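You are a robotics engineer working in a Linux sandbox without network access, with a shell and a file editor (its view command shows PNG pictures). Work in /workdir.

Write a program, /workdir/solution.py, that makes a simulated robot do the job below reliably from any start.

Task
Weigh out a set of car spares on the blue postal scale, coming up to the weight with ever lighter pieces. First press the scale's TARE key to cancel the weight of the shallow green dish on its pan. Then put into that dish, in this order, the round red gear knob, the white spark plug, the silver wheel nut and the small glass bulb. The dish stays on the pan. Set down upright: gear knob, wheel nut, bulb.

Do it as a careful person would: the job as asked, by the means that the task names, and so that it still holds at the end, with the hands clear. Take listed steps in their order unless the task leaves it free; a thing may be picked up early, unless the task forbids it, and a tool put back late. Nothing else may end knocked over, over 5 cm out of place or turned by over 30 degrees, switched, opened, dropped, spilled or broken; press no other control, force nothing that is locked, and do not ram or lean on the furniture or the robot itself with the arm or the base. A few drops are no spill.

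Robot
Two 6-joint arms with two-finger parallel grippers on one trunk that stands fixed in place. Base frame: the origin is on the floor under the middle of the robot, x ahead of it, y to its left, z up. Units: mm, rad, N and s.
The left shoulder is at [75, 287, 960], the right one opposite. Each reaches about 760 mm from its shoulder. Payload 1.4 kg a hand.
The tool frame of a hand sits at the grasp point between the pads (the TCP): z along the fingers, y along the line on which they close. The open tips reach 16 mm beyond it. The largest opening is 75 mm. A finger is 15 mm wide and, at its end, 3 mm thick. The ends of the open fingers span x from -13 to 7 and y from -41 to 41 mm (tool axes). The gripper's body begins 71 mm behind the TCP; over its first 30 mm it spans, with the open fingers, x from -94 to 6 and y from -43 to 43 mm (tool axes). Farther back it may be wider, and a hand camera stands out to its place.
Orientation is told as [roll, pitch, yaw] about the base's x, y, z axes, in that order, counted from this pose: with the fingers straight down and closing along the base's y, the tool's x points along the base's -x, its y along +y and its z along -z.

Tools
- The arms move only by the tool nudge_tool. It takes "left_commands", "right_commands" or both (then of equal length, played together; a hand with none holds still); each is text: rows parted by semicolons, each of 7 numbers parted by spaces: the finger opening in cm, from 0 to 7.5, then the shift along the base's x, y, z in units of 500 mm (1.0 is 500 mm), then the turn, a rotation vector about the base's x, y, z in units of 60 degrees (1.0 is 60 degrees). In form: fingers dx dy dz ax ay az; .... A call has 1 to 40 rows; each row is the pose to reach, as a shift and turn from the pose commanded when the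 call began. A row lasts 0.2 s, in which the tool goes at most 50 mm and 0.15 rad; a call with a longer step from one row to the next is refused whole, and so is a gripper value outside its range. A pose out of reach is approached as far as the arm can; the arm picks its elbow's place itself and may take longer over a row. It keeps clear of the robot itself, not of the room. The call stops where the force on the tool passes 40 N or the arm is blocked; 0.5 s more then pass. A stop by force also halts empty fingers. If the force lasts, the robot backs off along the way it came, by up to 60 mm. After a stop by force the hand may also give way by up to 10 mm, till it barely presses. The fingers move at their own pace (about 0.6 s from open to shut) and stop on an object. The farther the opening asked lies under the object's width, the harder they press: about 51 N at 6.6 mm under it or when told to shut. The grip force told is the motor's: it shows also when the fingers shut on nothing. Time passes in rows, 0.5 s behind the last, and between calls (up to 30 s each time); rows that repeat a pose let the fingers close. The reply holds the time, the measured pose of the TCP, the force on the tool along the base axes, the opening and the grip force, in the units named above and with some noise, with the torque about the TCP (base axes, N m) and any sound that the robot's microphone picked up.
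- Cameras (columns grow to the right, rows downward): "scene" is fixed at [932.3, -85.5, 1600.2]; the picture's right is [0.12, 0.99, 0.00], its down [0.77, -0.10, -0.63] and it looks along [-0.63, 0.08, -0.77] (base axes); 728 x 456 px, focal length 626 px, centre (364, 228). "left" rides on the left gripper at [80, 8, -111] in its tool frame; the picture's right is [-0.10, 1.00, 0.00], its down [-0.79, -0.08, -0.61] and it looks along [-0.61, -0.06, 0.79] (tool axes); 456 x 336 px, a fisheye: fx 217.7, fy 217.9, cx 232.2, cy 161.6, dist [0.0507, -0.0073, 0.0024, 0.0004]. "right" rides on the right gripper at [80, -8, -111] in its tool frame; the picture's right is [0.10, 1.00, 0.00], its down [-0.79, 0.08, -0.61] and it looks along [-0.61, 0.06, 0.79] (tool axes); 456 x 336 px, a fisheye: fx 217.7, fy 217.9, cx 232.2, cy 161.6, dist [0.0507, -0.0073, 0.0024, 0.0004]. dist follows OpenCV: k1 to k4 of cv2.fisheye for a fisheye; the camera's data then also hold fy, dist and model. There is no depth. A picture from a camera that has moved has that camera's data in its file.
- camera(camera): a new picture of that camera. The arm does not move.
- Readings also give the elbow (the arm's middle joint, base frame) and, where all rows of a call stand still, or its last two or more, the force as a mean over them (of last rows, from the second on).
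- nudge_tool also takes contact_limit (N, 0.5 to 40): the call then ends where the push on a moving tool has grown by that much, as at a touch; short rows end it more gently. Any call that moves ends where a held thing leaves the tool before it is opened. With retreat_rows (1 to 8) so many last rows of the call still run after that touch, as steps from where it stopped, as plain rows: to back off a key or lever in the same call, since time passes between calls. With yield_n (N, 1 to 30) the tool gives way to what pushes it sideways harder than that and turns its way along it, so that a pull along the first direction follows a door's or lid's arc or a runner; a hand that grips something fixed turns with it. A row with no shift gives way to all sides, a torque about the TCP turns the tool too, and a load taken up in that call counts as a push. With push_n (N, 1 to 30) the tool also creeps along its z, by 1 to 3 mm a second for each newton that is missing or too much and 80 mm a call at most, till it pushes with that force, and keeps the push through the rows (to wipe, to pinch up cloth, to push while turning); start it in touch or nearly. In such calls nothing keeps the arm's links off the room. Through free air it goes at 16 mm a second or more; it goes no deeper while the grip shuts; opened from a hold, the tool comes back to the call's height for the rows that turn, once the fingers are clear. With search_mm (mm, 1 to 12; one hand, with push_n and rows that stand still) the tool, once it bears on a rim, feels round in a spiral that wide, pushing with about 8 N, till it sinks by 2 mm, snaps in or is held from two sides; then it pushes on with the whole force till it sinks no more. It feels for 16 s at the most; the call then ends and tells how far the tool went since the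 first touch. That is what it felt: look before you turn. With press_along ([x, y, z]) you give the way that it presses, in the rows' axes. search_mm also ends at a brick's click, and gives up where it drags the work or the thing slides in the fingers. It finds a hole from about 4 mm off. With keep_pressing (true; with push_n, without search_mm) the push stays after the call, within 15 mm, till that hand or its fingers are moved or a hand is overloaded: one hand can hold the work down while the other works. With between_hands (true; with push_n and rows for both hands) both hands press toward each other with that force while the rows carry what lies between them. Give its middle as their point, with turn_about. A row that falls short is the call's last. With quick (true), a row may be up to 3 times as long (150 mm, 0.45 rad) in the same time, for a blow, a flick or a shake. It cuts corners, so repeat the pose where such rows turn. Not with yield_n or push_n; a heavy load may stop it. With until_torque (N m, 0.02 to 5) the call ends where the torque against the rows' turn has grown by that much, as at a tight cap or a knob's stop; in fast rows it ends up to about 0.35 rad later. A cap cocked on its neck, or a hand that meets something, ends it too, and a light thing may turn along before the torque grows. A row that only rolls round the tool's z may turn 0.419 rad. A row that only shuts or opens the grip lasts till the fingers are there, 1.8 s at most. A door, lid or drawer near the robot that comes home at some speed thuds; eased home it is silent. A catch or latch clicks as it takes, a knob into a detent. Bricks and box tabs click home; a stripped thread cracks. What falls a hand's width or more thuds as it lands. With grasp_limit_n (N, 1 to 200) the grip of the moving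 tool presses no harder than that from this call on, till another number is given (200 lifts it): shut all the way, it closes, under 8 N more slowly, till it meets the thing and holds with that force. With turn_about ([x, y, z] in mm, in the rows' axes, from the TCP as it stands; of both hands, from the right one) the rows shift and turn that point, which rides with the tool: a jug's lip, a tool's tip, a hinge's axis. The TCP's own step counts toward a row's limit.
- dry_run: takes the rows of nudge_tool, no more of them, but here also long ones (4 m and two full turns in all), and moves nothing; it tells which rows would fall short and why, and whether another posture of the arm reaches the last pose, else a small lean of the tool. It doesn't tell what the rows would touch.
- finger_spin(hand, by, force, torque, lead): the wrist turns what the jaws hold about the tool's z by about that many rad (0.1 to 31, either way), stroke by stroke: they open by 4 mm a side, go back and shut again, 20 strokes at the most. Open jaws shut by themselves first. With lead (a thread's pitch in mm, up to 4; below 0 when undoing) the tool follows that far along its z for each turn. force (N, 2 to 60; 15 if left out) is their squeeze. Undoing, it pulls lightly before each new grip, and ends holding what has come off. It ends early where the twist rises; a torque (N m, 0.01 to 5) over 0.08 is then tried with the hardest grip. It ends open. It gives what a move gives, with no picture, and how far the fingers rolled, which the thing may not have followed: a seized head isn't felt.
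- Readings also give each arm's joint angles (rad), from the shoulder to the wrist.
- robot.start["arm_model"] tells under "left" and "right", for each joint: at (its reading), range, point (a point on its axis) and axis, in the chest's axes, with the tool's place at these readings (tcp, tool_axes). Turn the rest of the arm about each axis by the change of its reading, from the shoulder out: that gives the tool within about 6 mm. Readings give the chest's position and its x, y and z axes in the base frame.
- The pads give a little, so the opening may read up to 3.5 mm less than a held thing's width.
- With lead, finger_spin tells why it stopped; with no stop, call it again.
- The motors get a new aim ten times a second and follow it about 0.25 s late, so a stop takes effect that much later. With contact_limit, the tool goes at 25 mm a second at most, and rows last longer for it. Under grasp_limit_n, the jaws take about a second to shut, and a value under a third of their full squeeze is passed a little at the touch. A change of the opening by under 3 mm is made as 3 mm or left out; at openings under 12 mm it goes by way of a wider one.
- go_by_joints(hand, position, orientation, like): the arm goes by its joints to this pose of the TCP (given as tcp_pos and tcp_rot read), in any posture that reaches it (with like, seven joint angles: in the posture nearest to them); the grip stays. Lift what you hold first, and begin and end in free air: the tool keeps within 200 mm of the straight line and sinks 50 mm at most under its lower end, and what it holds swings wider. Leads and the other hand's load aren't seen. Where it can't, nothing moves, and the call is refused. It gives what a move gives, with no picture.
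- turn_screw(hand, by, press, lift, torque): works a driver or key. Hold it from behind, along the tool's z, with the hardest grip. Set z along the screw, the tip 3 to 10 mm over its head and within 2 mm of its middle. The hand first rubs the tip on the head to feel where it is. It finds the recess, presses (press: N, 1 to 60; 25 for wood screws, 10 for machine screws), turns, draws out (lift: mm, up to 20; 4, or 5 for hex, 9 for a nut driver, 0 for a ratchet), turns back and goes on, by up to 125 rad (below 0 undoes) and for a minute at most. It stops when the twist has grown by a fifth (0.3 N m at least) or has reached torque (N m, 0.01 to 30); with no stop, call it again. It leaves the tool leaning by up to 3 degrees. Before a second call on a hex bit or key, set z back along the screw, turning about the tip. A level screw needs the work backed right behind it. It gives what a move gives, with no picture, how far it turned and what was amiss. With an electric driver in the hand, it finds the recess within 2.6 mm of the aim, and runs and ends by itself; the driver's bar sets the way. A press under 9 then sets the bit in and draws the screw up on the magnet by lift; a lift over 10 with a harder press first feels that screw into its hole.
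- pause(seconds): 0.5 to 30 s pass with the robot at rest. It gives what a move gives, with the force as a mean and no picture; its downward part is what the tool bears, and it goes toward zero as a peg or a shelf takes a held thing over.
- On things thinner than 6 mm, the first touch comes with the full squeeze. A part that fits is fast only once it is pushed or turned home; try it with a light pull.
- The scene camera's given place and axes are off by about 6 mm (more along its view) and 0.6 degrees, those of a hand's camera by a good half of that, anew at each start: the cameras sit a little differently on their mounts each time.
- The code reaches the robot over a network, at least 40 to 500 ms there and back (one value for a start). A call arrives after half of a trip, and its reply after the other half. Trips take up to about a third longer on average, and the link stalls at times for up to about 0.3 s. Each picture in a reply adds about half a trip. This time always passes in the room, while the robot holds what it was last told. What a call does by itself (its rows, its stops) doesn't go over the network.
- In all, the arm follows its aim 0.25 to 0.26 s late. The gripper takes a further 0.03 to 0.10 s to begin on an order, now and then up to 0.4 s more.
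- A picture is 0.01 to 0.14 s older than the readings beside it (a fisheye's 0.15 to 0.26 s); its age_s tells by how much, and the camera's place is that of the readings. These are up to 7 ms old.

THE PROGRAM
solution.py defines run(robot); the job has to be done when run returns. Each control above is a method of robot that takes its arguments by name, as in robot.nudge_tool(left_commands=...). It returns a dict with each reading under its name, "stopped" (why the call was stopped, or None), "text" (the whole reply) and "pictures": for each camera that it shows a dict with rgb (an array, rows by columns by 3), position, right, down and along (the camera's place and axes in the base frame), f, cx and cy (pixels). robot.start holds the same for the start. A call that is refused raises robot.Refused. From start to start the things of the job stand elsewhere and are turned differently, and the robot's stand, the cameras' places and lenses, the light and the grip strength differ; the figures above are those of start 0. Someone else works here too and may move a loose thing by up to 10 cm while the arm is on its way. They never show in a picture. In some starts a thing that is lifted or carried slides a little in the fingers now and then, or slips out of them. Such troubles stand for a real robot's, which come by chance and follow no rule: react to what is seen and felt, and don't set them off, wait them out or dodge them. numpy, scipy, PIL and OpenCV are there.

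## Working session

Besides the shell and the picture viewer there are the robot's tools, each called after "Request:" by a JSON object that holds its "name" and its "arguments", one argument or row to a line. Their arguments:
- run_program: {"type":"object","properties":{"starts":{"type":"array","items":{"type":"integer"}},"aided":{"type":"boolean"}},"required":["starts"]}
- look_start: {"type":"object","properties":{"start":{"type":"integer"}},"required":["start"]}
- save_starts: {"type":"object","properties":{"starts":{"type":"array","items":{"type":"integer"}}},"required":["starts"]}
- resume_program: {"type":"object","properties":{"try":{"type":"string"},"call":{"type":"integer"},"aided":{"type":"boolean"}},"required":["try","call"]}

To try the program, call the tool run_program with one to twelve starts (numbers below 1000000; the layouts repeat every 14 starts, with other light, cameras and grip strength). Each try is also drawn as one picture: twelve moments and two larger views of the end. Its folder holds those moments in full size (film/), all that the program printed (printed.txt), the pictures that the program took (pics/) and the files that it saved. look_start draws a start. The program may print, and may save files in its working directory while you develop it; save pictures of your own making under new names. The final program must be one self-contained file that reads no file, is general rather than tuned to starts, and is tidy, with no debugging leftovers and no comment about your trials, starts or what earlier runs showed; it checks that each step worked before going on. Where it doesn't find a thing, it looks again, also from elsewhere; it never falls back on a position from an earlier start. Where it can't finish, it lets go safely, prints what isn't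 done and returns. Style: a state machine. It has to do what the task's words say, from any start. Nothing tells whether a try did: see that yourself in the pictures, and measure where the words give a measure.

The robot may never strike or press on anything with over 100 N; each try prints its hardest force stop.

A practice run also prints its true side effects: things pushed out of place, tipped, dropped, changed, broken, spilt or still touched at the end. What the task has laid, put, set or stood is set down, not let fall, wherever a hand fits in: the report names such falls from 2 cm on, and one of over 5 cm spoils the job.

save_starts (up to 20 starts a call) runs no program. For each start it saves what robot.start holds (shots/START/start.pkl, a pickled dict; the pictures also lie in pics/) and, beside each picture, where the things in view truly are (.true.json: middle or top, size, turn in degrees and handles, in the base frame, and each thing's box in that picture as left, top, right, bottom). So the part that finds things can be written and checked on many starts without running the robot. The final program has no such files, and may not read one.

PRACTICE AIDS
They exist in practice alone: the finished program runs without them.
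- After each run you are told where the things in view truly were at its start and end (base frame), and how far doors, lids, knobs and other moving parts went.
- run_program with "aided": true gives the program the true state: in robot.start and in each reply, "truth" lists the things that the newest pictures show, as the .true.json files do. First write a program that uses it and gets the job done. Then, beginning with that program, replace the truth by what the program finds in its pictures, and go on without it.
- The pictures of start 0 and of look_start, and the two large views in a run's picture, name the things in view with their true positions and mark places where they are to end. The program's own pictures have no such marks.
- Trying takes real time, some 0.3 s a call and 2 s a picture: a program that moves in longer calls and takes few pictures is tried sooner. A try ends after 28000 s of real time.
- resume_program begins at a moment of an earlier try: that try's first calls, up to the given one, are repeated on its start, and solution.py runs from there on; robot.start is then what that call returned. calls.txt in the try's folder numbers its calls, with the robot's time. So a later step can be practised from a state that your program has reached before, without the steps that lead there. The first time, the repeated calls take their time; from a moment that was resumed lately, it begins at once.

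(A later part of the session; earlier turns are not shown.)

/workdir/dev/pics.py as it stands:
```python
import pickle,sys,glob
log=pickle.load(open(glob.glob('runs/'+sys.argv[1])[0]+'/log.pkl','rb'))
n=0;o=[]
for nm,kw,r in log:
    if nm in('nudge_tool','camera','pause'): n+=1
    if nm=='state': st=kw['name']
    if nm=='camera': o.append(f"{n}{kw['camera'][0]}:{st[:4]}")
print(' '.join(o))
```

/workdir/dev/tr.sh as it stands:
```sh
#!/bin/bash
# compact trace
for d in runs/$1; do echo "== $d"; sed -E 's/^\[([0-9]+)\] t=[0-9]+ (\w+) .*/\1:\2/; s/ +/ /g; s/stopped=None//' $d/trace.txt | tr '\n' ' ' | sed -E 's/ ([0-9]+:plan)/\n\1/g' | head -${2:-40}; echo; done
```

Request:
{"name": "run_program", "arguments": {
  "starts": [45,46,47,48,49,50,51,52,53,54,55,56],
  "aided": true
}}

```text
start 45: the program ran to its end; ended at 309 s after 127 calls; force stops 0; side effects: none; picture: runs/031_start45/film.png
truly, at the start (base frame, mm): postal scale tare key middle [453.0, -86.0, 809.0], slid to -0.0 (shut 0.0, open 3.0); gear knob middle [485.0, -282.0, 804.0], turned -46.0 degrees; coin dish top [562.0, -22.0, 819.0], turned 5.0 degrees; spark plug middle [627.0, -232.0, 789.0], turned 67.0 degrees; wheel nut middle [429.0, 262.0, 793.0], turned -2.0 degrees; tail lamp bulb middle [515.0, 219.0, 790.0], turned -17.0 degrees; postal scale middle [534.0, -24.0, 798.0], turned -85.0 degrees; coin dish middle [562.0, -22.0, 822.0], turned 5.0 degrees
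truly, at the end (base frame, mm): postal scale tare key middle [453.0, -86.0, 809.0], slid to -0.0 (shut 0.0, open 3.0); gear knob middle [619.0, -26.0, 844.0], turned -16.0 degrees; coin dish top [562.0, -22.0, 819.0], turned 5.0 degrees; spark plug middle [537.0, -49.0, 829.0], turned 106.0 degrees; wheel nut middle [566.0, -2.0, 833.0], turned -61.0 degrees; tail lamp bulb middle [524.0, -8.0, 830.0], turned 46.0 degrees
truly, parts that move: postal scale tare key slides from 0 (shut) to 3 (open) mm: -0 at the start, -0 to 3 on the way, -0 at the end; postage meter print key slides from 0 (shut) to 3 (open) mm: -0 at the start, -0 to -0 on the way, -0 at the end; postage meter rate key slides from 0 (shut) to 3 (open) mm: -0 at the start, -0 to -0 on the way, -0 at the end
Done.

start 46: the program ran to its end; ended at 912 s after 288 calls; force stops 0; side effects: none; picture: runs/031_start46/film.png
truly, at the start (base frame, mm): postal scale tare key middle [464.0, -158.0, 809.0], slid to -0.0 (shut 0.0, open 3.0); gear knob middle [522.0, -289.0, 804.0], turned -90.0 degrees; coin dish top [583.0, -114.0, 819.0], turned -5.0 degrees; spark plug middle [619.0, -379.0, 789.0], turned -1.0 degrees; wheel nut middle [514.0, 46.0, 793.0], turned 121.0 degrees; tail lamp bulb middle [553.0, 217.0, 790.0], turned -152.0 degrees; postal scale middle [555.0, -112.0, 798.0], turned -95.0 degrees; coin dish middle [583.0, -114.0, 822.0], turned -5.0 degrees
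truly, at the end (base frame, mm): postal scale tare key middle [464.0, -158.0, 809.0], slid to -0.0 (shut 0.0, open 3.0); gear knob middle [640.0, -114.0, 844.0], turned -92.0 degrees; coin dish top [583.0, -114.0, 819.0], turned -5.0 degrees; spark plug middle [557.0, -138.0, 829.0], turned -104.0 degrees; wheel nut middle [593.0, -92.0, 833.0], turned 60.0 degrees; tail lamp bulb middle [549.0, -91.0, 830.0], turned -134.0 degrees; postal scale middle [555.0, -112.0, 798.0], turned -95.0 degrees; coin dish middle [583.0, -114.0, 822.0], turned -5.0 degrees
truly, parts that move: postal scale tare key slides from 0 (shut) to 3 (open) mm: -0 at the start, -0 to 3 on the way, -0 at the end; postage meter print key slides from 0 (shut) to 3 (open) mm: -0 at the start, -0 to -0 on the way, -0 at the end; postage meter rate key slides from 0 (shut) to 3 (open) mm: -0 at the start, -0 to -0 on the way, -0 at the end
carry: stopped in row 5 (right hand): the held thing left the tool; the commanded pose is now the measured one
carry: stopped in row 4 (right hand): the held thing left the tool; the commanded pose is now the measured one
approach: the bulb is not where it was
Done.

start 47: the program ran to its end; ended at 326 s after 148 calls; force stops 0; side effects: none; picture: runs/031_start47/film.png
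truly, at the start (base frame, mm): postal scale tare key middle [492.0, -54.0, 809.0], slid to -0.0 (shut 0.0, open 3.0); gear knob middle [640.0, -182.0, 804.0], turned -45.0 degrees; coin dish top [601.0, 11.0, 819.0], turned 5.0 degrees; spark plug middle [534.0, -292.0, 789.0], turned -154.0 degrees; wheel nut middle [521.0, 242.0, 793.0], turned -18.0 degrees; tail lamp bulb middle [548.0, 168.0, 790.0], turned -127.0 degrees; postal scale middle [573.0, 9.0, 798.0], turned -85.0 degrees; coin dish middle [601.0, 11.0, 822.0], turned 5.0 degrees
truly, at the end (base frame, mm): postal scale tare key middle [492.0, -54.0, 809.0], slid to -0.0 (shut 0.0, open 3.0); gear knob middle [654.0, 2.0, 844.0], turned -30.0 degrees; coin dish top [601.0, 11.0, 819.0], turned 5.0 degrees; spark plug middle [587.0, 37.0, 829.0], turned -76.0 degrees; wheel nut middle [557.0, -14.0, 833.0], turned -16.0 degrees; tail lamp bulb middle [605.0, -14.0, 830.0], turned -120.0 degrees
truly, parts that move: postal scale tare key slides from 0 (shut) to 3 (open) mm: -0 at the start, -0 to 3 on the way, -0 at the end; postage meter print key slides from 0 (shut) to 3 (open) mm: -0 at the start, -0 to -0 on the way, -0 at the end
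Done.

start 48: the program ran to its end; ended at 371 s after 136 calls; force stops 0; side effects: none; picture: runs/031_start48/film.png
truly, at the start (base frame, mm): postal scale tare key middle [402.0, -47.0, 809.0], slid to -0.0 (shut 0.0, open 3.0); gear knob middle [453.0, -233.0, 804.0], turned -2.0 degrees; coin dish top [511.0, 18.0, 819.0], turned 5.0 degrees; spark plug middle [555.0, -200.0, 789.0], turned 170.0 degrees; wheel nut middle [430.0, 162.0, 793.0], turned 72.0 degrees; tail lamp bulb middle [394.0, 325.0, 790.0], turned -15.0 degrees; postal scale middle [484.0, 15.0, 798.0], turned -85.0 degrees; coin dish middle [511.0, 18.0, 822.0], turned 5.0 degrees; rubber stamp middle [665.0, -80.0, 819.0], turned -85.0 degrees
truly, at the end (base frame, mm): postal scale tare key middle [402.0, -47.0, 809.0], slid to -0.0 (shut 0.0, open 3.0); gear knob middle [457.0, 28.0, 844.0], turned 16.0 degrees; coin dish top [511.0, 18.0, 819.0], turned 5.0 degrees; spark plug middle [529.0, -8.0, 829.0], turned 104.0 degrees; wheel nut middle [504.0, 40.0, 833.0], turned 134.0 degrees; tail lamp bulb middle [551.0, 38.0, 830.0], turned -120.0 degrees; postal scale middle [484.0, 15.0, 798.0], turned -85.0 degrees; coin dish middle [511.0, 18.0, 822.0], turned 5.0 degrees
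truly, parts that move: postal scale tare key slides from 0 (shut) to 3 (open) mm: -0 at the start, -0 to 3 on the way, -0 at the end; postage meter print key slides from 0 (shut) to 3 (open) mm: -0 at the start, -0 to -0 on the way, -0 at the end; postage meter rate key slides from 0 (shut) to 3 (open) mm: -0 at the start, -0 to -0 on the way, -0 at the end
Done.

start 49: the program ran to its end; ended at 827 s after 242 calls; force stops 0; side effects: none; picture: runs/031_start49/film.png
truly, at the start (base frame, mm): postal scale tare key middle [441.0, -77.0, 809.0], slid to -0.0 (shut 0.0, open 3.0); gear knob middle [412.0, -175.0, 804.0], turned -161.0 degrees; coin dish top [560.0, -33.0, 819.0], turned -6.0 degrees; spark plug middle [474.0, -318.0, 789.0], turned 101.0 degrees; wheel nut middle [540.0, 139.0, 793.0], turned -98.0 degrees; tail lamp bulb middle [511.0, 195.0, 790.0], turned 174.0 degrees; postal scale middle [533.0, -31.0, 798.0], turned -96.0 degrees; coin dish middle [560.0, -33.0, 822.0], turned -6.0 degrees; rubber stamp middle [693.0, -157.0, 819.0], turned -96.0 degrees
truly, at the end (base frame, mm): postal scale tare key middle [441.0, -77.0, 809.0], slid to -0.0 (shut 0.0, open 3.0); gear knob middle [619.0, -8.0, 844.0], turned -69.0 degrees; coin dish top [560.0, -34.0, 819.0], turned -6.0 degrees; spark plug middle [558.0, -59.0, 829.0], turned 90.0 degrees; wheel nut middle [511.0, -27.0, 833.0], turned -76.0 degrees; tail lamp bulb middle [511.0, 195.0, 790.0], turned 174.0 degrees
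truly, parts that move: postal scale tare key slides from 0 (shut) to 3 (open) mm: -0 at the start, -0 to 3 on the way, -0 at the end; postage meter print key slides from 0 (shut) to 3 (open) mm: -0 at the start, -0 to -0 on the way, -0 at the end
carry: stopped in row 8 (right hand): the held thing left the tool; the commanded pose is now the measured one
approach: the bulb is not where it was
approach: the bulb is not where it was
approach: the bulb is not where it was
approach: the bulb is not where it was
approach: the bulb is not where it was
approach: the bulb is not where it was
approach: the bulb is not where it was
approach: the bulb is not where it was
approach: the bulb is not where it was
approach: the bulb is not where it was
Giving up: too many tries to find the bulb
Not done: bulb

start 50: the program ran to its end; ended at 335 s after 147 calls; force stops 0; side effects: none; picture: runs/031_start50/film.png
truly, at the start (base frame, mm): postal scale tare key middle [436.0, -40.0, 809.0], slid to -0.0 (shut 0.0, open 3.0); gear knob middle [444.0, -183.0, 804.0], turned -167.0 degrees; coin dish top [546.0, 23.0, 819.0], turned 4.0 degrees; spark plug middle [560.0, -106.0, 789.0], turned -87.0 degrees; wheel nut middle [385.0, 237.0, 793.0], turned -11.0 degrees; tail lamp bulb middle [606.0, 176.0, 790.0], turned -129.0 degrees; postal scale middle [518.0, 21.0, 798.0], turned -86.0 degrees; coin dish middle [546.0, 23.0, 822.0], turned 4.0 degrees; rubber stamp middle [698.0, -76.0, 819.0], turned -86.0 degrees
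truly, at the end (base frame, mm): postal scale tare key middle [436.0, -40.0, 809.0], slid to -0.0 (shut 0.0, open 3.0); gear knob middle [601.0, 26.0, 844.0], turned -107.0 degrees; coin dish top [546.0, 22.0, 819.0], turned 4.0 degrees; spark plug middle [523.0, 48.0, 829.0], turned -75.0 degrees; wheel nut middle [496.0, -7.0, 833.0], turned 60.0 degrees; tail lamp bulb middle [541.0, 3.0, 830.0], turned -105.0 degrees; postal scale middle [518.0, 21.0, 798.0], turned -86.0 degrees; coin dish middle [546.0, 22.0, 822.0], turned 4.0 degrees
truly, parts that move: postal scale tare key slides from 0 (shut) to 3 (open) mm: -0 at the start, -0 to 3 on the way, -0 at the end; postage meter print key slides from 0 (shut) to 3 (open) mm: -0 at the start, -0 to -0 on the way, -0 at the end; postage meter rate key slides from 0 (shut) to 3 (open) mm: -0 at the start, -0 to -0 on the way, -0 at the end
descend: the bulb is not where it was
Done.

start 51: the program ran to its end; ended at 393 s after 158 calls; force stops 0; side effects: none; picture: runs/031_start51/film.png
truly, at the start (base frame, mm): postal scale tare key middle [410.0, -53.0, 809.0], slid to -0.0 (shut 0.0, open 3.0); gear knob middle [382.0, -218.0, 804.0], turned 89.0 degrees; coin dish top [521.0, 8.0, 819.0], turned 3.0 degrees; spark plug middle [536.0, -325.0, 789.0], turned -80.0 degrees; wheel nut middle [407.0, 171.0, 793.0], turned -90.0 degrees; tail lamp bulb middle [419.0, 302.0, 790.0], turned 169.0 degrees; postal scale middle [493.0, 6.0, 798.0], turned -87.0 degrees; coin dish middle [521.0, 8.0, 822.0], turned 3.0 degrees; rubber stamp middle [672.0, -94.0, 819.0], turned -87.0 degrees
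truly, at the end (base frame, mm): postal scale tare key middle [410.0, -53.0, 809.0], slid to -0.0 (shut 0.0, open 3.0); gear knob middle [570.0, -4.0, 844.0], turned 63.0 degrees; coin dish top [521.0, 8.0, 819.0], turned 3.0 degrees; spark plug middle [536.0, 38.0, 829.0], turned -76.0 degrees; wheel nut middle [463.0, 21.0, 833.0], turned -60.0 degrees; tail lamp bulb middle [497.0, -15.0, 830.0], turned 60.0 degrees; postal scale middle [493.0, 6.0, 798.0], turned -87.0 degrees; coin dish middle [521.0, 8.0, 822.0], turned 3.0 degrees
truly, parts that move: postal scale tare key slides from 0 (shut) to 3 (open) mm: -0 at the start, -0 to 3 on the way, -0 at the end; postage meter print key slides from 0 (shut) to 3 (open) mm: -0 at the start, -0 to -0 on the way, -0 at the end; postage meter rate key slides from 0 (shut) to 3 (open) mm: -0 at the start, -0 to -0 on the way, -0 at the end
Done.

start 52: the program ran to its end; ended at 333 s after 138 calls; force stops 0; side effects: none; picture: runs/031_start52/film.png
truly, at the start (base frame, mm): postal scale tare key middle [420.0, -87.0, 809.0], slid to -0.0 (shut 0.0, open 3.0); gear knob middle [530.0, -215.0, 804.0], turned -160.0 degrees; coin dish top [537.0, -40.0, 819.0], turned -4.0 degrees; spark plug middle [437.0, -321.0, 789.0], turned 50.0 degrees; wheel nut middle [408.0, 201.0, 793.0], turned -65.0 degrees; tail lamp bulb middle [532.0, 122.0, 790.0], turned 120.0 degrees; postal scale middle [510.0, -38.0, 798.0], turned -94.0 degrees; coin dish middle [537.0, -40.0, 822.0], turned -4.0 degrees; rubber stamp middle [674.0, -160.0, 819.0], turned -94.0 degrees
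truly, at the end (base frame, mm): postal scale tare key middle [420.0, -87.0, 809.0], slid to -0.0 (shut 0.0, open 3.0); gear knob middle [590.0, -38.0, 844.0], turned -151.0 degrees; coin dish top [537.0, -40.0, 819.0], turned -4.0 degrees; spark plug middle [514.0, -9.0, 829.0], turned 75.0 degrees; wheel nut middle [487.0, -43.0, 833.0], turned -75.0 degrees; tail lamp bulb middle [526.0, -68.0, 830.0], turned 59.0 degrees; postal scale middle [510.0, -38.0, 798.0], turned -94.0 degrees; coin dish middle [537.0, -40.0, 822.0], turned -4.0 degrees
truly, parts that move: postal scale tare key slides from 0 (shut) to 3 (open) mm: -0 at the start, -0 to 3 on the way, -0 at the end; postage meter print key slides from 0 (shut) to 3 (open) mm: -0 at the start, -0 to -0 on the way, -0 at the end
Done.

start 53: the program ran to its end; ended at 304 s after 126 calls; force stops 0; side effects: none; picture: runs/031_start53/film.png
truly, at the start (base frame, mm): postal scale tare key middle [438.0, -24.0, 809.0], slid to -0.0 (shut 0.0, open 3.0); gear knob middle [412.0, -253.0, 804.0], turned 70.0 degrees; coin dish top [549.0, 36.0, 819.0], turned 3.0 degrees; spark plug middle [607.0, -190.0, 789.0], turned 49.0 degrees; wheel nut middle [428.0, 322.0, 793.0], turned 92.0 degrees; tail lamp bulb middle [592.0, 274.0, 790.0], turned -103.0 degrees; postal scale middle [522.0, 35.0, 798.0], turned -87.0 degrees; coin dish middle [549.0, 36.0, 822.0], turned 3.0 degrees; rubber stamp middle [699.0, -67.0, 819.0], turned -87.0 degrees; envelope middle [715.0, 124.0, 782.0], turned -85.0 degrees
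truly, at the end (base frame, mm): postal scale tare key middle [438.0, -24.0, 809.0], slid to -0.0 (shut 0.0, open 3.0); gear knob middle [607.0, 28.0, 844.0], turned 84.0 degrees; coin dish top [549.0, 36.0, 819.0], turned 3.0 degrees; spark plug middle [526.0, 6.0, 829.0], turned 104.0 degrees; wheel nut middle [549.0, 59.0, 833.0], turned 60.0 degrees; tail lamp bulb middle [507.0, 45.0, 830.0], turned -150.0 degrees; postal scale middle [522.0, 35.0, 798.0], turned -87.0 degrees
truly, parts that move: postal scale tare key slides from 0 (shut) to 3 (open) mm: -0 at the start, -0 to 3 on the way, -0 at the end; postage meter print key slides from 0 (shut) to 3 (open) mm: -0 at the start, -0 to -0 on the way, -0 at the end; postage meter rate key slides from 0 (shut) to 3 (open) mm: -0 at the start, -0 to -0 on the way, -0 at the end
Done.

start 54: the program ran to its end; ended at 304 s after 136 calls; force stops 0; side effects: none; picture: runs/031_start54/film.png
truly, at the start (base frame, mm): postal scale tare key middle [389.0, 158.0, 809.0], slid to -0.0 (shut 0.0, open 3.0); gear knob middle [461.0, 51.0, 804.0], turned 43.0 degrees; coin dish top [443.0, 273.0, 819.0], turned 39.0 degrees; spark plug middle [612.0, 126.0, 789.0], turned -27.0 degrees; wheel nut middle [217.0, 409.0, 793.0], turned 40.0 degrees; tail lamp bulb middle [233.0, 468.0, 790.0], turned -117.0 degrees; coin dish middle [443.0, 273.0, 822.0], turned 39.0 degrees; postal scale middle [421.0, 255.0, 798.0], turned -51.0 degrees; envelope middle [524.0, 442.0, 782.0], turned -49.0 degrees; envelope middle [359.0, 644.0, 782.0], turned -55.0 degrees; rubber stamp middle [624.0, 279.0, 819.0], turned -51.0 degrees; envelope middle [464.0, 729.0, 782.0], turned -48.0 degrees
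truly, at the end (base frame, mm): postal scale tare key middle [389.0, 158.0, 809.0], slid to -0.0 (shut 0.0, open 3.0); gear knob middle [417.0, 217.0, 844.0], turned 75.0 degrees; coin dish top [442.0, 273.0, 819.0], turned 39.0 degrees; spark plug middle [483.0, 271.0, 829.0], turned -61.0 degrees; wheel nut middle [462.0, 321.0, 833.0], turned -2.0 degrees; tail lamp bulb middle [413.0, 279.0, 830.0], turned -44.0 degrees; postal scale middle [421.0, 255.0, 798.0], turned -51.0 degrees; coin dish middle [442.0, 273.0, 822.0], turned 39.0 degrees; envelope middle [524.0, 442.0, 782.0], turned -49.0 degrees; envelope middle [359.0, 644.0, 782.0], turned -55.0 degrees
truly, parts that move: postal scale tare key slides from 0 (shut) to 3 (open) mm: -0 at the start, -0 to 3 on the way, -0 at the end; postage meter print key slides from 0 (shut) to 3 (open) mm: -0 at the start, -0 to -0 on the way, -0 at the end; postage meter rate key slides from 0 (shut) to 3 (open) mm: -0 at the start, -0 to -0 on the way, -0 at the end
Done.

start 55: the program ran to its end; ended at 350 s after 148 calls; force stops 0; side effects: none; picture: runs/031_start55/film.png
truly, at the start (base frame, mm): postal scale tare key middle [437.0, -99.0, 809.0], slid to -0.0 (shut 0.0, open 3.0); gear knob middle [396.0, -328.0, 804.0], turned 21.0 degrees; coin dish top [554.0, -49.0, 819.0], turned -2.0 degrees; spark plug middle [613.0, -364.0, 789.0], turned 17.0 degrees; wheel nut middle [548.0, 99.0, 793.0], turned -42.0 degrees; tail lamp bulb middle [625.0, 228.0, 790.0], turned -42.0 degrees; postal scale middle [526.0, -47.0, 798.0], turned -92.0 degrees; coin dish middle [554.0, -49.0, 822.0], turned -2.0 degrees; rubber stamp middle [694.0, -165.0, 819.0], turned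 -92.0 degrees
truly, at the end (base frame, mm): postal scale tare key middle [437.0, -99.0, 809.0], slid to -0.0 (shut 0.0, open 3.0); gear knob middle [520.0, -75.0, 844.0], turned 120.0 degrees; coin dish top [554.0, -49.0, 819.0], turned -2.0 degrees; spark plug middle [592.0, -51.0, 829.0], turned 149.0 degrees; wheel nut middle [507.0, -21.0, 833.0], turned -31.0 degrees; tail lamp bulb middle [561.0, -28.0, 830.0], turned -120.0 degrees; postal scale middle [526.0, -47.0, 798.0], turned -92.0 degrees; coin dish middle [554.0, -49.0, 822.0], turned -2.0 degrees
truly, parts that move: postal scale tare key slides from 0 (shut) to 3 (open) mm: -0 at the start, -0 to 3 on the way, -0 at the end; postage meter print key slides from 0 (shut) to 3 (open) mm: -0 at the start, -0 to -0 on the way, -0 at the end; postage meter rate key slides from 0 (shut) to 3 (open) mm: -0 at the start, -0 to -0 on the way, -0 at the end
Done.

start 56: the program ran to its end; ended at 316 s after 136 calls; force stops 0; side effects: none; picture: runs/031_start56/film.png
truly, at the start (base frame, mm): postal scale tare key middle [410.0, -78.0, 809.0], slid to -0.0 (shut 0.0, open 3.0); gear knob middle [457.0, -282.0, 804.0], turned -74.0 degrees; coin dish top [523.0, -21.0, 819.0], turned 1.0 degrees; spark plug middle [524.0, -333.0, 789.0], turned -171.0 degrees; wheel nut middle [382.0, 277.0, 793.0], turned -122.0 degrees; tail lamp bulb middle [504.0, 308.0, 790.0], turned 75.0 degrees; postal scale middle [495.0, -22.0, 798.0], turned -89.0 degrees; coin dish middle [523.0, -21.0, 822.0], turned 1.0 degrees; envelope middle [691.0, 63.0, 782.0], turned -87.0 degrees
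truly, at the end (base frame, mm): postal scale tare key middle [410.0, -78.0, 809.0], slid to -0.0 (shut 0.0, open 3.0); gear knob middle [581.0, -27.0, 844.0], turned -63.0 degrees; coin dish top [523.0, -21.0, 819.0], turned 1.0 degrees; spark plug middle [502.0, -47.0, 829.0], turned 105.0 degrees; wheel nut middle [526.0, 0.0, 833.0], turned -120.0 degrees; tail lamp bulb middle [486.0, -8.0, 830.0], turned 60.0 degrees; postal scale middle [495.0, -22.0, 798.0], turned -89.0 degrees; coin dish middle [523.0, -21.0, 822.0], turned 1.0 degrees
truly, parts that move: postal scale tare key slides from 0 (shut) to 3 (open) mm: -0 at the start, -0 to 3 on the way, -0 at the end; postage meter print key slides from 0 (shut) to 3 (open) mm: -0 at the start, -0 to -0 on the way, -0 at the end; postage meter rate key slides from 0 (shut) to 3 (open) mm: -0 at the start, -0 to -0 on the way, -0 at the end
Done.
```

```bash
cd /workdir && cp -r src src_v031; dev/tr.sh '031*start49' 75 | tail -22 | head -6 | cut -c1-300; python3 dev/pics.py '031*start49' | tail -c 480;  dev/tr.sh '031*start46' 75 | grep -A2 'bulb is not' | cut -c1-300; python3 dev/rep.py '031*' | cut -c1-130
```

```text
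151:plan  l h-96 l38 o50 [511. 192. 790.]>h0 l37 c7/9 at [-5. 24. 10.] 151:approach fit None approach: the bulb is not where it was 153:recover 154:survey fit 0.96 fit 0.7 fit 0.56 fit 0.67
156:plan  l h-95 l38 o50 [511. 191. 790.]>h0 l37 c7/9 at [-5. 24. 10.] 156:approach fit None approach: the bulb is not where it was 158:recover 159:survey fit 0.95 fit 0.71 fit 0.53 fit 0.66
161:plan  l h-95 l38 o50 [511. 192. 790.]>h0 l37 c7/9 at [-5. 24. 10.] 161:approach fit None approach: the bulb is not where it was 163:recover 164:survey fit 0.96 fit 0.7 fit 0.5 fit 0.66
166:plan  l h-95 l37 o50 [511. 192. 790.]>h0 l37 c7/9 at [-5. 24. 10.] 166:approach fit None approach: the bulb is not where it was 168:recover 169:survey fit 0.96 fit 0.7 fit 0.47 fit 0.66
171:plan  l h-95 l38 o50 [511. 192. 790.]>h0 l37 c7/9 at [-5. 24. 10.] 171:approach fit None approach: the bulb is not where it was 173:recover 174:survey fit 0.96 fit 0.7 fit 0.44 fit 0.66
176:plan  l h-95 l38 o50 [511. 191. 790.]>h0 l37 c7/9 at [-5. 24. 10.] 176:approach fit None approach: the bulb is not where it was 178:recover 179:survey fit 0.96 fit 0.7 fit 0.41 fit 0.67
138l:appr 141s:surv 143l:appr 146s:surv 148l:appr 151s:surv 153l:appr 156s:surv 158l:appr 161s:surv 163l:appr 166s:surv 168l:appr 171s:surv 173l:appr 176s:surv 178l:appr 181s:surv 183l:appr 186s:surv 188l:seek 190s:surv 192r:seek 194s:surv 196r:seek 198s:surv 200l:seek 202s:surv 204r:seek 206s:surv 208l:seek 210s:surv 212r:seek 214s:surv 216l:seek 218s:surv 220r:seek 222s:surv 224r:seek 226s:surv 228l:seek 230s:surv 232r:seek 234s:surv 236l:seek 238s:surv 240r:seek 242s:surv
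257:plan  l h-80 l38 o50 [562. 225. 790.]>h-45 l37 c6/10 at [-35. 18. 10.] 257:approach fit None approach: the bulb is not where it was 259:recover 260:survey fit 0.93 fit 0.72 fit 0.68 fit 0.64
262:plan  l h-65 l38 o50 [549. 303. 790.]>h-45 l37 c6/10 at [-35. 18. 10.] 262:approach fit 0.86 264:descend fit 0.76 miss  fit 0.75 miss [1.8 1.4 1.2] 272:close width 17.5 273:aim  l >h-45 l37 c6/8 at [-35. 18. 10.] 273:carry 275:set_down dish 0.74 dish 0.75 rest [ 3.8 -1.9 0.1] 285:inspect fit 0.8
288:plan 288:finish Done. 
031_start45 [56 -9]t0 [-27 -25]t0 [ 6 20]t0 [-37  17]t0 minfit 0.52 mindish 0.75 plans 6 grips 4 Done.
031_start46 [57  5]t0 [-24 -26]t0 [ 8 23]t0 [-36  20]t0 minfit 0.42 mindish 0.74 plans 19 grips 10 Done.
  25-31 survey/knob: knob [ 562 -293  799 -115   68] d[40 -4]
  39-53 inspect/knob: knob [ 476 -283  799  128   68] d[-86  10]
  73-80 inspect/knob: knob [661 -72 844 -71  51] d[20 15]
  110-115 set_down/knob: knob [ 632 -105  884  -73   48] d[-29 -33]
  115-117 set_down/knob: knob [ 634 -112  858  -74   48] d[ 2 -7]
  117-124 inspect/knob: knob [ 634 -113  839  -62   68] d[ 0 -1]
  141-153 inspect/knob: knob [ 465 -344  799  -63   68] d[-169 -231]
  224-229 survey/ nut:  nut [516  49 793 122   0] d[2 3]
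  257-259 approach/bulb: bulb [ 542  294  790 -152    0] d[-11  77]
031_start47 [ 52 -14]t0 [-12  27]t0 [-46 -21]t0 [  2 -25]t0 minfit 0.42 mindish 0.63 plans 6 grips 4 Done.
031_start48 [-53  15]t0 [ 16 -27]t0 [-5 23]t0 [42 16]t0 minfit 0.42 mindish 0.74 plans 8 grips 4 Done.
  20-22 approach/knob: knob [ 451 -325  804    1    0] d[ -2 -92]
  117-121 set_down/bulb: bulb [ 562   50  862 -121   21] d[ 168 -275]
  121-123 set_down/bulb: bulb [ 550   38  841 -120   17] d[-12 -12]
031_start49 [56 32]t0 [  1 -25]t0 [-49   2]t0 [-73 223]t0 minfit 0.41 mindish 0.68 plans 32 grips 4 Not done: bulb
  23-29 survey/knob: knob [ 490 -149  799 -166   68] d[78 26]
  38-41 descend/knob: knob [ 495 -149  799 -167   68] d[5 0]
031_start50 [55  0]t0 [-21  28]t0 [-52 -25]t0 [ -6 -19]t0 minfit 0.53 mindish 0.64 plans 7 grips 4 Done.
  107-110 descend/bulb: bulb [ 587  248  790 -131    0] d[-19  72]
031_start51 [ 48 -15]t0 [17 29]t0 [-57  16]t0 [-25 -22]t0 minfit 0.47 mindish 0.53 plans 10 grips 4 Done.
  30-33 descend/knob: knob [ 435 -144  804   78    0] d[53 74]
031_start52 [53  6]t0 [-25  29]t0 [-50  -6]t0 [ -9 -29]t0 minfit 0.53 mindish 0.76 plans 7 grips 4 Done.
  15-17 approach/knob: knob [ 516 -264  804 -164    0] d[-14 -49]
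031_start53 [ 58 -11]t0 [-25 -29]t0 [ 1 23]t0 [-41  11]t0 minfit 0.49 mindish 0.68 plans 8 grips 4 Done.
031_start54 [-55 -28]t0 [ 31 -27]t0 [46 25]t0 [-19  23]t0 minfit 0.47 mindish 0.82 plans 5 grips 4 Done.
031_start55 [-33 -27]t0 [38 -1]t0 [-48  26]t0 [ 6 21]t0 minfit 0.48 mindish 0.57 plans 7 grips 4 Done.
  17-20 descend/knob: knob [ 441 -398  804   31    0] d[ 45 -70]
031_start56 [58 -7]t0 [-21 -26]t0 [ 3 21]t0 [-37  14]t0 minfit 0.54 mindish 0.71 plans 7 grips 4 Done.
```

```bash
cd /workdir && ls && wc -l src/*.py && H=280 python3 dev/show.py '031*start49' '[138,188,216]' 3 1
```

```text
__pycache__
build.sh
cache
dev
pics
runs
shots
solution.py
src
src_v015
src_v016
src_v017
src_v020
src_v023
src_v024
src_v031
start0
  224 src/a_shapes.py
  488 src/b_vision.py
  131 src/b_world.py
  322 src/c_arm.py
  324 src/d_plan.py
  389 src/e_job.py
 1878 total
```

```bash
cd /workdir && cat src/e_job.py
```

```text
# ---------------------------------------------------------------- the job

# Where to look for what is missing, measured from the dish, or else from the middle of the desk.
VIEWPOINTS = [(-60, 220, 0), (-60, -220, 0), (-20, 0, 0), (-60, 400, 0), (-60, -400, 0),
              (80, 180, 0), (80, -180, 0)]
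WITHIN_REACH = Pose(np.array([520.0, 0.0, DISH_FLOOR]), np.eye(3))


class GiveUp(Exception):
    """The job cannot be finished."""


class Job:
    """The state machine: each state is a method that returns the next one."""

    def __init__(self, robot):
        self.robot = robot
        self.arms = [Arm(robot, side) for side in ("left", "right")]
        self.desk = Desk()
        self.planner = Planner(self.desk, self.arms)
        self.tries = Counter()
        self.tared = False
        self.placed = set()       # the spares that have been set down in the dish
        self.arm = None           # the one at work; the other is parked
        self.kind = None          # the spare that is being dealt with
        self.setting = None       # the plan for it
        self.held = None          # its pose in the hand

    def run(self):
        state = self.survey
        while state:
            try:
                state = state()
            except (Hindered, self.robot.Refused) as trouble:
                print(f"{state.__name__}: {trouble}")
                state = self.recover
            except GiveUp as reason:
                print(f"Giving up: {reason}")
                state = self.finish

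    # -- what is known

    def undone(self):
        things = self.desk.things
        return [kind for kind in SPARES if not (
            kind in self.placed and kind in things and self.desk.in_place(kind, things[kind]))]

    def count(self, what, most):
        self.tries[what] += 1
        if self.tries[what] > most:
            raise GiveUp(f"too many tries to {what}")
        return self.tries[what]

    def grip_pose(self):
        return self.setting.grip.hand(self.desk.things[self.kind])

    # -- seeing

    def look(self, sought=None):
        """A view from the working hand, blind to the spares in front of what is sought."""
        view, things = self.arm.look(), self.desk.things
        for kind in sorted(things, key=lambda kind: norm(things[kind].p - view.pose.p)):
            if kind is sought:
                break
            if view.visible(things[kind].place(kind.points)).any():
                view.hide(kind, things[kind], 3)
        if self.held:
            view.hide(self.kind, self.arm.pose.times(self.held), 3)
        return view

    def sight_dish(self, needed=True):
        """Correct the working hand's pose by the dish; returns the view."""
        view, dish = self.look(), self.desk.dish

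        def fit(poses, covariance):
            state, covariance, share = fit_dish(view, dish, poses, covariance)
            print("dish", round(share, 2))
            return state if share > 0.4 else None, covariance

        seen = self.arm.fix(view, dish, (0.5, 0.4 * DEG), fit)
        if needed and not seen:
            raise Hindered("the dish is not where it was")
        self.desk.dish = seen or dish
        return view

    def spot(self, view):
        """Find the spare in a view from the working hand, near where it should be."""
        kind, desk = self.kind, self.desk
        sighting = desk.find(view, kind, desk.things[kind].p, 150 if kind is KNOB else 35)
        if not sighting:
            desk.lose(kind)
            raise Hindered(f"the {kind.name} is not where it was")
        return sighting

    def sight_thing(self):
        """Correct the poses of hand and spare by one another; tells whether it has been moved."""
        arm, kind, known = self.arm, self.kind, self.desk.things[self.kind]
        view = self.look(kind)
        seen, resting = self.spot(view)
        turned = seen.R[:, 2] @ known.R[:, 2] < 0.9
        moved = turned or norm(seen.p - known.p) > (20 if arm.landmark is known else 35)
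        self.desk.turns[kind] += turned

        def fit(poses, covariance):
            return fit_sighting(view, seen, poses, covariance, 0.008 if kind is KNOB else 0.04)

        self.desk.things[kind] = arm.fix(view, resting if moved else known,
                                         (20 if moved else 4, 30 * DEG), fit)
        return moved

    # -- moving

    def bulk(self, arm):
        """Spheres round a hand and what it holds."""
        spheres = hand_spheres(max(arm.width, arm.opening))
        holding = self.held and arm is self.arm
        return np.vstack([self.kind.spheres(self.held), spheres]) if holding else spheres

    def travel(self, arm, goal):
        if self.desk.dish is None:
            return arm.move(goal)
        margin, pace = (20, 25) if self.held else (30, 45)
        arm.follow(route(arm, goal, self.bulk(arm), Surroundings(self.desk), margin), pace)

    def go_over(self, pose, shift):
        arm = self.arm
        self.travel(arm, hover(arm, pose, shift, self.bulk(arm), Surroundings(self.desk)))

    def park(self, arm):
        goal = Pose(np.array([225, 290 * arm.sign, 1000.0]), TOOL_DOWN)
        if norm(arm.pose.p - goal.p) > 40:
            self.travel(arm, goal)

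    def overlook(self, place):
        """Give the working hand's camera a wide view of a place; tells whether it got there."""
        arm = self.arm
        twist, lean = grid([0, 30, -30, 60, -60, 90, -90], np.arange(5, 26, 5))
        R = tool_axes(arm.outward(place) + twist * DEG, lean * DEG)
        p = place - R @ [-105, 0, 145]
        fit = (arm.inverse(p, R)[1] > 0.2) & (norm(p - arm.pivots[0]) > 170)
        if fit.any():
            self.travel(arm, Pose(p[fit][0], R[fit][0]))
        return fit.any()

    def employ(self, arm):
        """Make this the working arm. If it is new, it takes its bearings, and True is returned."""
        self.park(next(other for other in self.arms if other is not arm))
        self.arm, arm.opening = arm, OPEN
        if arm.landmark or not self.desk.dish or not self.overlook(self.desk.dish.p):
            return False
        self.sight_dish()
        return True

    def draw_back(self):
        """Let go of what the fingers are shut on, and raise them clear of everything."""
        arm = self.arm
        if arm.holds():
            arm.set_fingers(min(OPEN, arm.width + 14))
        arm.rise(TABLE + 110 - arm.pose.p[2])

    # -- the states

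    def survey(self):
        """With the hands out of the way, find the dish and the spares with the scene camera."""
        if self.arm:
            self.park(self.arm)
        view = View(self.robot.camera(camera="scene")["pictures"]["scene"])
        self.desk.survey(view)
        if self.desk.dish is None:
            return self.seek
        return self.plan if self.tared else self.tare

    def seek(self):
        """Look with a hand's camera, each time elsewhere, for what the scene camera misses."""
        desk, kind = self.desk, self.kind
        places = (desk.dish or WITHIN_REACH).place(VIEWPOINTS)
        attempt = self.count(f"find the {kind.name if kind else 'dish'}", 2 * len(places))
        place = desk.hints.pop(kind, places[(attempt - 1) % len(places)])
        self.employ(min(self.arms, key=lambda arm: norm(arm.pivots[0] - place)))
        self.overlook(place)
        view = self.look(kind)
        if desk.dish is None:
            desk.dish = locate_dish(view)
        elif sighting := desk.find(view, kind, place, 170):
            desk.things[kind] = sighting[1]
        return self.survey

    def tare(self):
        """Press the TARE key with shut fingers, and see that the display then shows zero."""
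        force = (10, 18, 28, 30, 30)[self.count("tare the scale", 5) - 1]
        if not (way := self.planner.key_press()):
            raise GiveUp("the TARE key is out of reach")
        (arm, R), desk = way, self.desk

        def over_key(height):
            tip = R @ FINGERTIP * [1, 1, 0] - UP * tip_depth(R, 0)
            return Pose(desk.dish.place(TARE_KEY) - tip + height * UP, R)

        self.employ(arm)
        self.go_over(over_key(0), 60 * UP)
        self.sight_dish()
        arm.set_fingers(0.0)
        arm.move(over_key(15), pace=15)
        print("display", read_display(self.sight_dish(needed=False), desk.dish))
        arm.move(over_key(3), pace=6)
        arm.press(force)
        arm.move(over_key(25), tolerance=4)
        self.robot.pause(seconds=2)
        text = read_display(self.sight_dish(needed=False), desk.dish)
        if text is None or text > ZERO_TEXT:
            self.overlook(desk.dish.p)
            text = read_display(self.sight_dish(), desk.dish)
        print("display", text)
        self.tared = text is not None and text <= ZERO_TEXT
        return self.plan if self.tared else self.tare

    def plan(self):
        """Choose arm, grip and place for the next spare."""
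        if not self.undone():
            return self.finish
        (kind, *later), things = self.undone(), self.desk.things
        for sought in self.undone():
            if sought not in things and (
                    sought is kind or self.tries[f"find the {sought.name}"] < 5):
                self.kind = sought
                return self.seek
        self.kind = kind
        self.count(f"plan for the {kind.name}", 20)
        self.setting = self.planner.choose(kind, self.planner.grips(kind), later)
        if self.setting:
            return self.approach
        if self.count(f"get at the {kind.name}", 3) > 1 and self.desk.in_place(kind, things[kind]):
            print(f"The {kind.name} fell into the dish, and no hand fits in to set it down anew.")
            self.placed.add(kind)
            return self.plan
        self.desk.hints[kind] = things.pop(kind).p
        return self.seek

    def approach(self):
        """Go over the spare and look at it; plan anew if it is not as the plan took it to be."""
        if self.employ(self.setting.grip.arm):
            return self.plan
        planned = self.grip_pose()
        self.go_over(planned, 85 * unit(UP - planned.R[:, 2]))
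        moved = self.sight_thing()
        turned = norm(turn_vector(self.grip_pose().R @ planned.R.T)) > 12 * DEG
        if moved or turned or self.kind not in self.undone():
            return self.plan
        return self.descend if self.arm.reaches(self.grip_pose()) else self.plan

    def descend(self):
        """Bring the open fingers round the spare, looking on the way."""
        arm, kind = self.arm, self.kind
        self.planner.failed.append((arm, self.grip_pose()))
        arm.set_fingers(self.setting.grip.opening)
        arm.come_down(self.grip_pose(), [54, 32 if kind is KNOB else 25])
        for attempt in range(5):
            if self.sight_thing():
                self.draw_back()
                return self.plan
            goal, level = self.grip_pose(), self.desk.level_at(self.desk.things[kind].p)
            leeway = np.array([1 if kind is KNOB else 2, 2.5, 14 if level in LEDGES else 3.5])
            miss = np.abs((arm.pose.p - goal.p) @ attitude(bearing(goal.R[:, 1])))
            print("miss", miss.round(1) if attempt else "")
            if (miss < leeway + 0.5 * attempt).all():
                return self.close
            if kind is KNOB:
                arm.move(goal, pace=8, tolerance=1.5)
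            else:
                arm.touch_down(goal, 20)
                if level not in LEDGES:
                    arm.rests_on(level)
        raise Hindered(f"the fingers do not line up with the {kind.name}")

    def close(self):
        """Grip the spare, and feel that it is between the pads."""
        arm, kind = self.arm, self.kind
        arm.set_fingers(0.0, kind.force)
        print("width", arm.width)
        if not -5 < arm.width - kind.width < 3.5:
            self.desk.upset.add(kind)
            self.desk.lose(kind)
            raise Hindered(f"the fingers closed to {arm.width:.0f} mm on the {kind.name}")
        self.planner.failed.pop()
        self.placed.discard(kind)
        held = arm.pose.inverse().times(self.desk.take(kind))
        squared = turn_about([0.0, 1.0, 0.0], np.arctan2(held.R[0, 2], held.R[2, 2]))
        self.held = Pose(held.p * [1, 0, 1], held.R if kind is KNOB else squared)
        self.tries["set it down"], self.planner.blocked = 0, []
        return self.aim

    def aim(self):
        """Choose the place for the spare as it lies in the hand; failing that, its old one."""
        grip, (before, _) = replace(self.setting.grip, held=self.held), self.desk.taken[self.kind]
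        later = [kind for kind in self.undone() if kind is not self.kind]
        self.setting = (
            self.count("set it down", 7) < 5 and self.planner.choose(self.kind, [grip], later)
            or Setting(grip, grip.hand(before), self.desk.level_at(before.p), grip.opening))
        return self.carry

    def carry(self):
        """Lift the spare and take it over its place."""
        arm = self.arm
        arm.rise(min(20, DISH_FLOOR + 90 - arm.pose.p[2]))
        arm.check_hold()
        self.travel(arm, swing_start(arm, self.setting.hand, self.bulk(arm), Surroundings(self.desk)))
        arm.check_hold()
        return self.set_down

    def set_down(self):
        """Lower the spare till it rests, let go and draw back."""
        arm, kind, setting = self.arm, self.kind, self.setting
        if setting.level > TABLE:
            self.sight_dish()
            if not arm.reaches(setting.hand) and setting.cost:
                return self.aim
            arm.come_down(setting.hand, [40, 14])
            self.sight_dish(needed=False)
        arm.touch_down(setting.hand, 30)
        print("rest", (arm.pose.p - setting.hand.p).round(1))
        arm.check_hold()
        resting = self.desk.at_rest(kind, arm.pose.times(self.held))
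        if arm.pose.p[2] > setting.hand.p[2] + 6 and setting.cost and not self.planner.blocked:
            # With nothing near that could hold it up, the spare has merely slid in the fingers.
            below = np.r_[arm.pose.p[:2], setting.hand.p[2]]
            spheres = carried(self.bulk(arm), below[None], arm.pose.R[None])
            if Surroundings(self.desk).gap(spheres, setting.level) < 3:
                raise Hindered(f"the {kind.name} came down on something")
        self.desk.things[kind], self.held = resting, None
        self.placed.add(kind)
        arm.set_fingers(setting.opening)
        arm.rise(45)
        return self.inspect

    def inspect(self):
        """See from close by how the spare has come to rest."""
        self.desk.things[self.kind] = self.spot(self.look(self.kind))[1]
        return self.survey

    def review(self):
        """After a bump, raise the held spare and see where those near its place are now."""
        arm, desk = self.arm, self.desk
        arm.rise(40)
        self.sight_dish(needed=False)
        for kind, pose in desk.things.items():
            if norm(pose.p - self.setting.hand.p) < 90:
                desk.upset.add(kind)
                if sighting := desk.find(self.look(kind), kind, pose.p, 50):
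                    desk.things[kind] = sighting[1]
        return self.aim

    def recover(self):
        """Draw back; then aim anew if the spare is still held, or else look at everything again."""
        arm = self.arm
        self.count("recover", 36 if self.held else 30)
        if self.held and arm.holds():
            short = arm.pose.p - self.setting.hand.p
            if norm(short) < 35 and short[2] > 0:
                # If it is held up at a second place too, the spare has slid down in the fingers.
                if self.planner.blocked:
                    self.held = self.held.shifted(-short[2] * UP @ arm.pose.R)
                self.planner.blocked.append(self.setting.hand.place(self.held.p))
                return self.review
            return self.aim
        if self.held:
            self.desk.upset.add(self.kind)
            self.desk.hints[self.kind] = np.r_[arm.pose.p[:2], self.desk.level_at(arm.pose.p)]
            self.held = None
        if arm:
            self.draw_back()
        return self.survey

    def finish(self):
        """Set down what may still be held, take the hands away, and tell what is not done."""
        steps = [partial(self.arm.sink, TABLE)] if self.held else []
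        steps += [self.draw_back] if self.arm else []
        for step in steps + [partial(self.park, arm) for arm in self.arms]:
            try:
                step()
            except (Hindered, self.robot.Refused) as trouble:
                print(f"finish: {trouble}")
        undone = ["tare"] * (not self.tared) + [kind.name for kind in self.undone()]
        print("Not done: " + ", ".join(undone) if undone else "Done.")


def run(robot):
    Job(robot).run()
```

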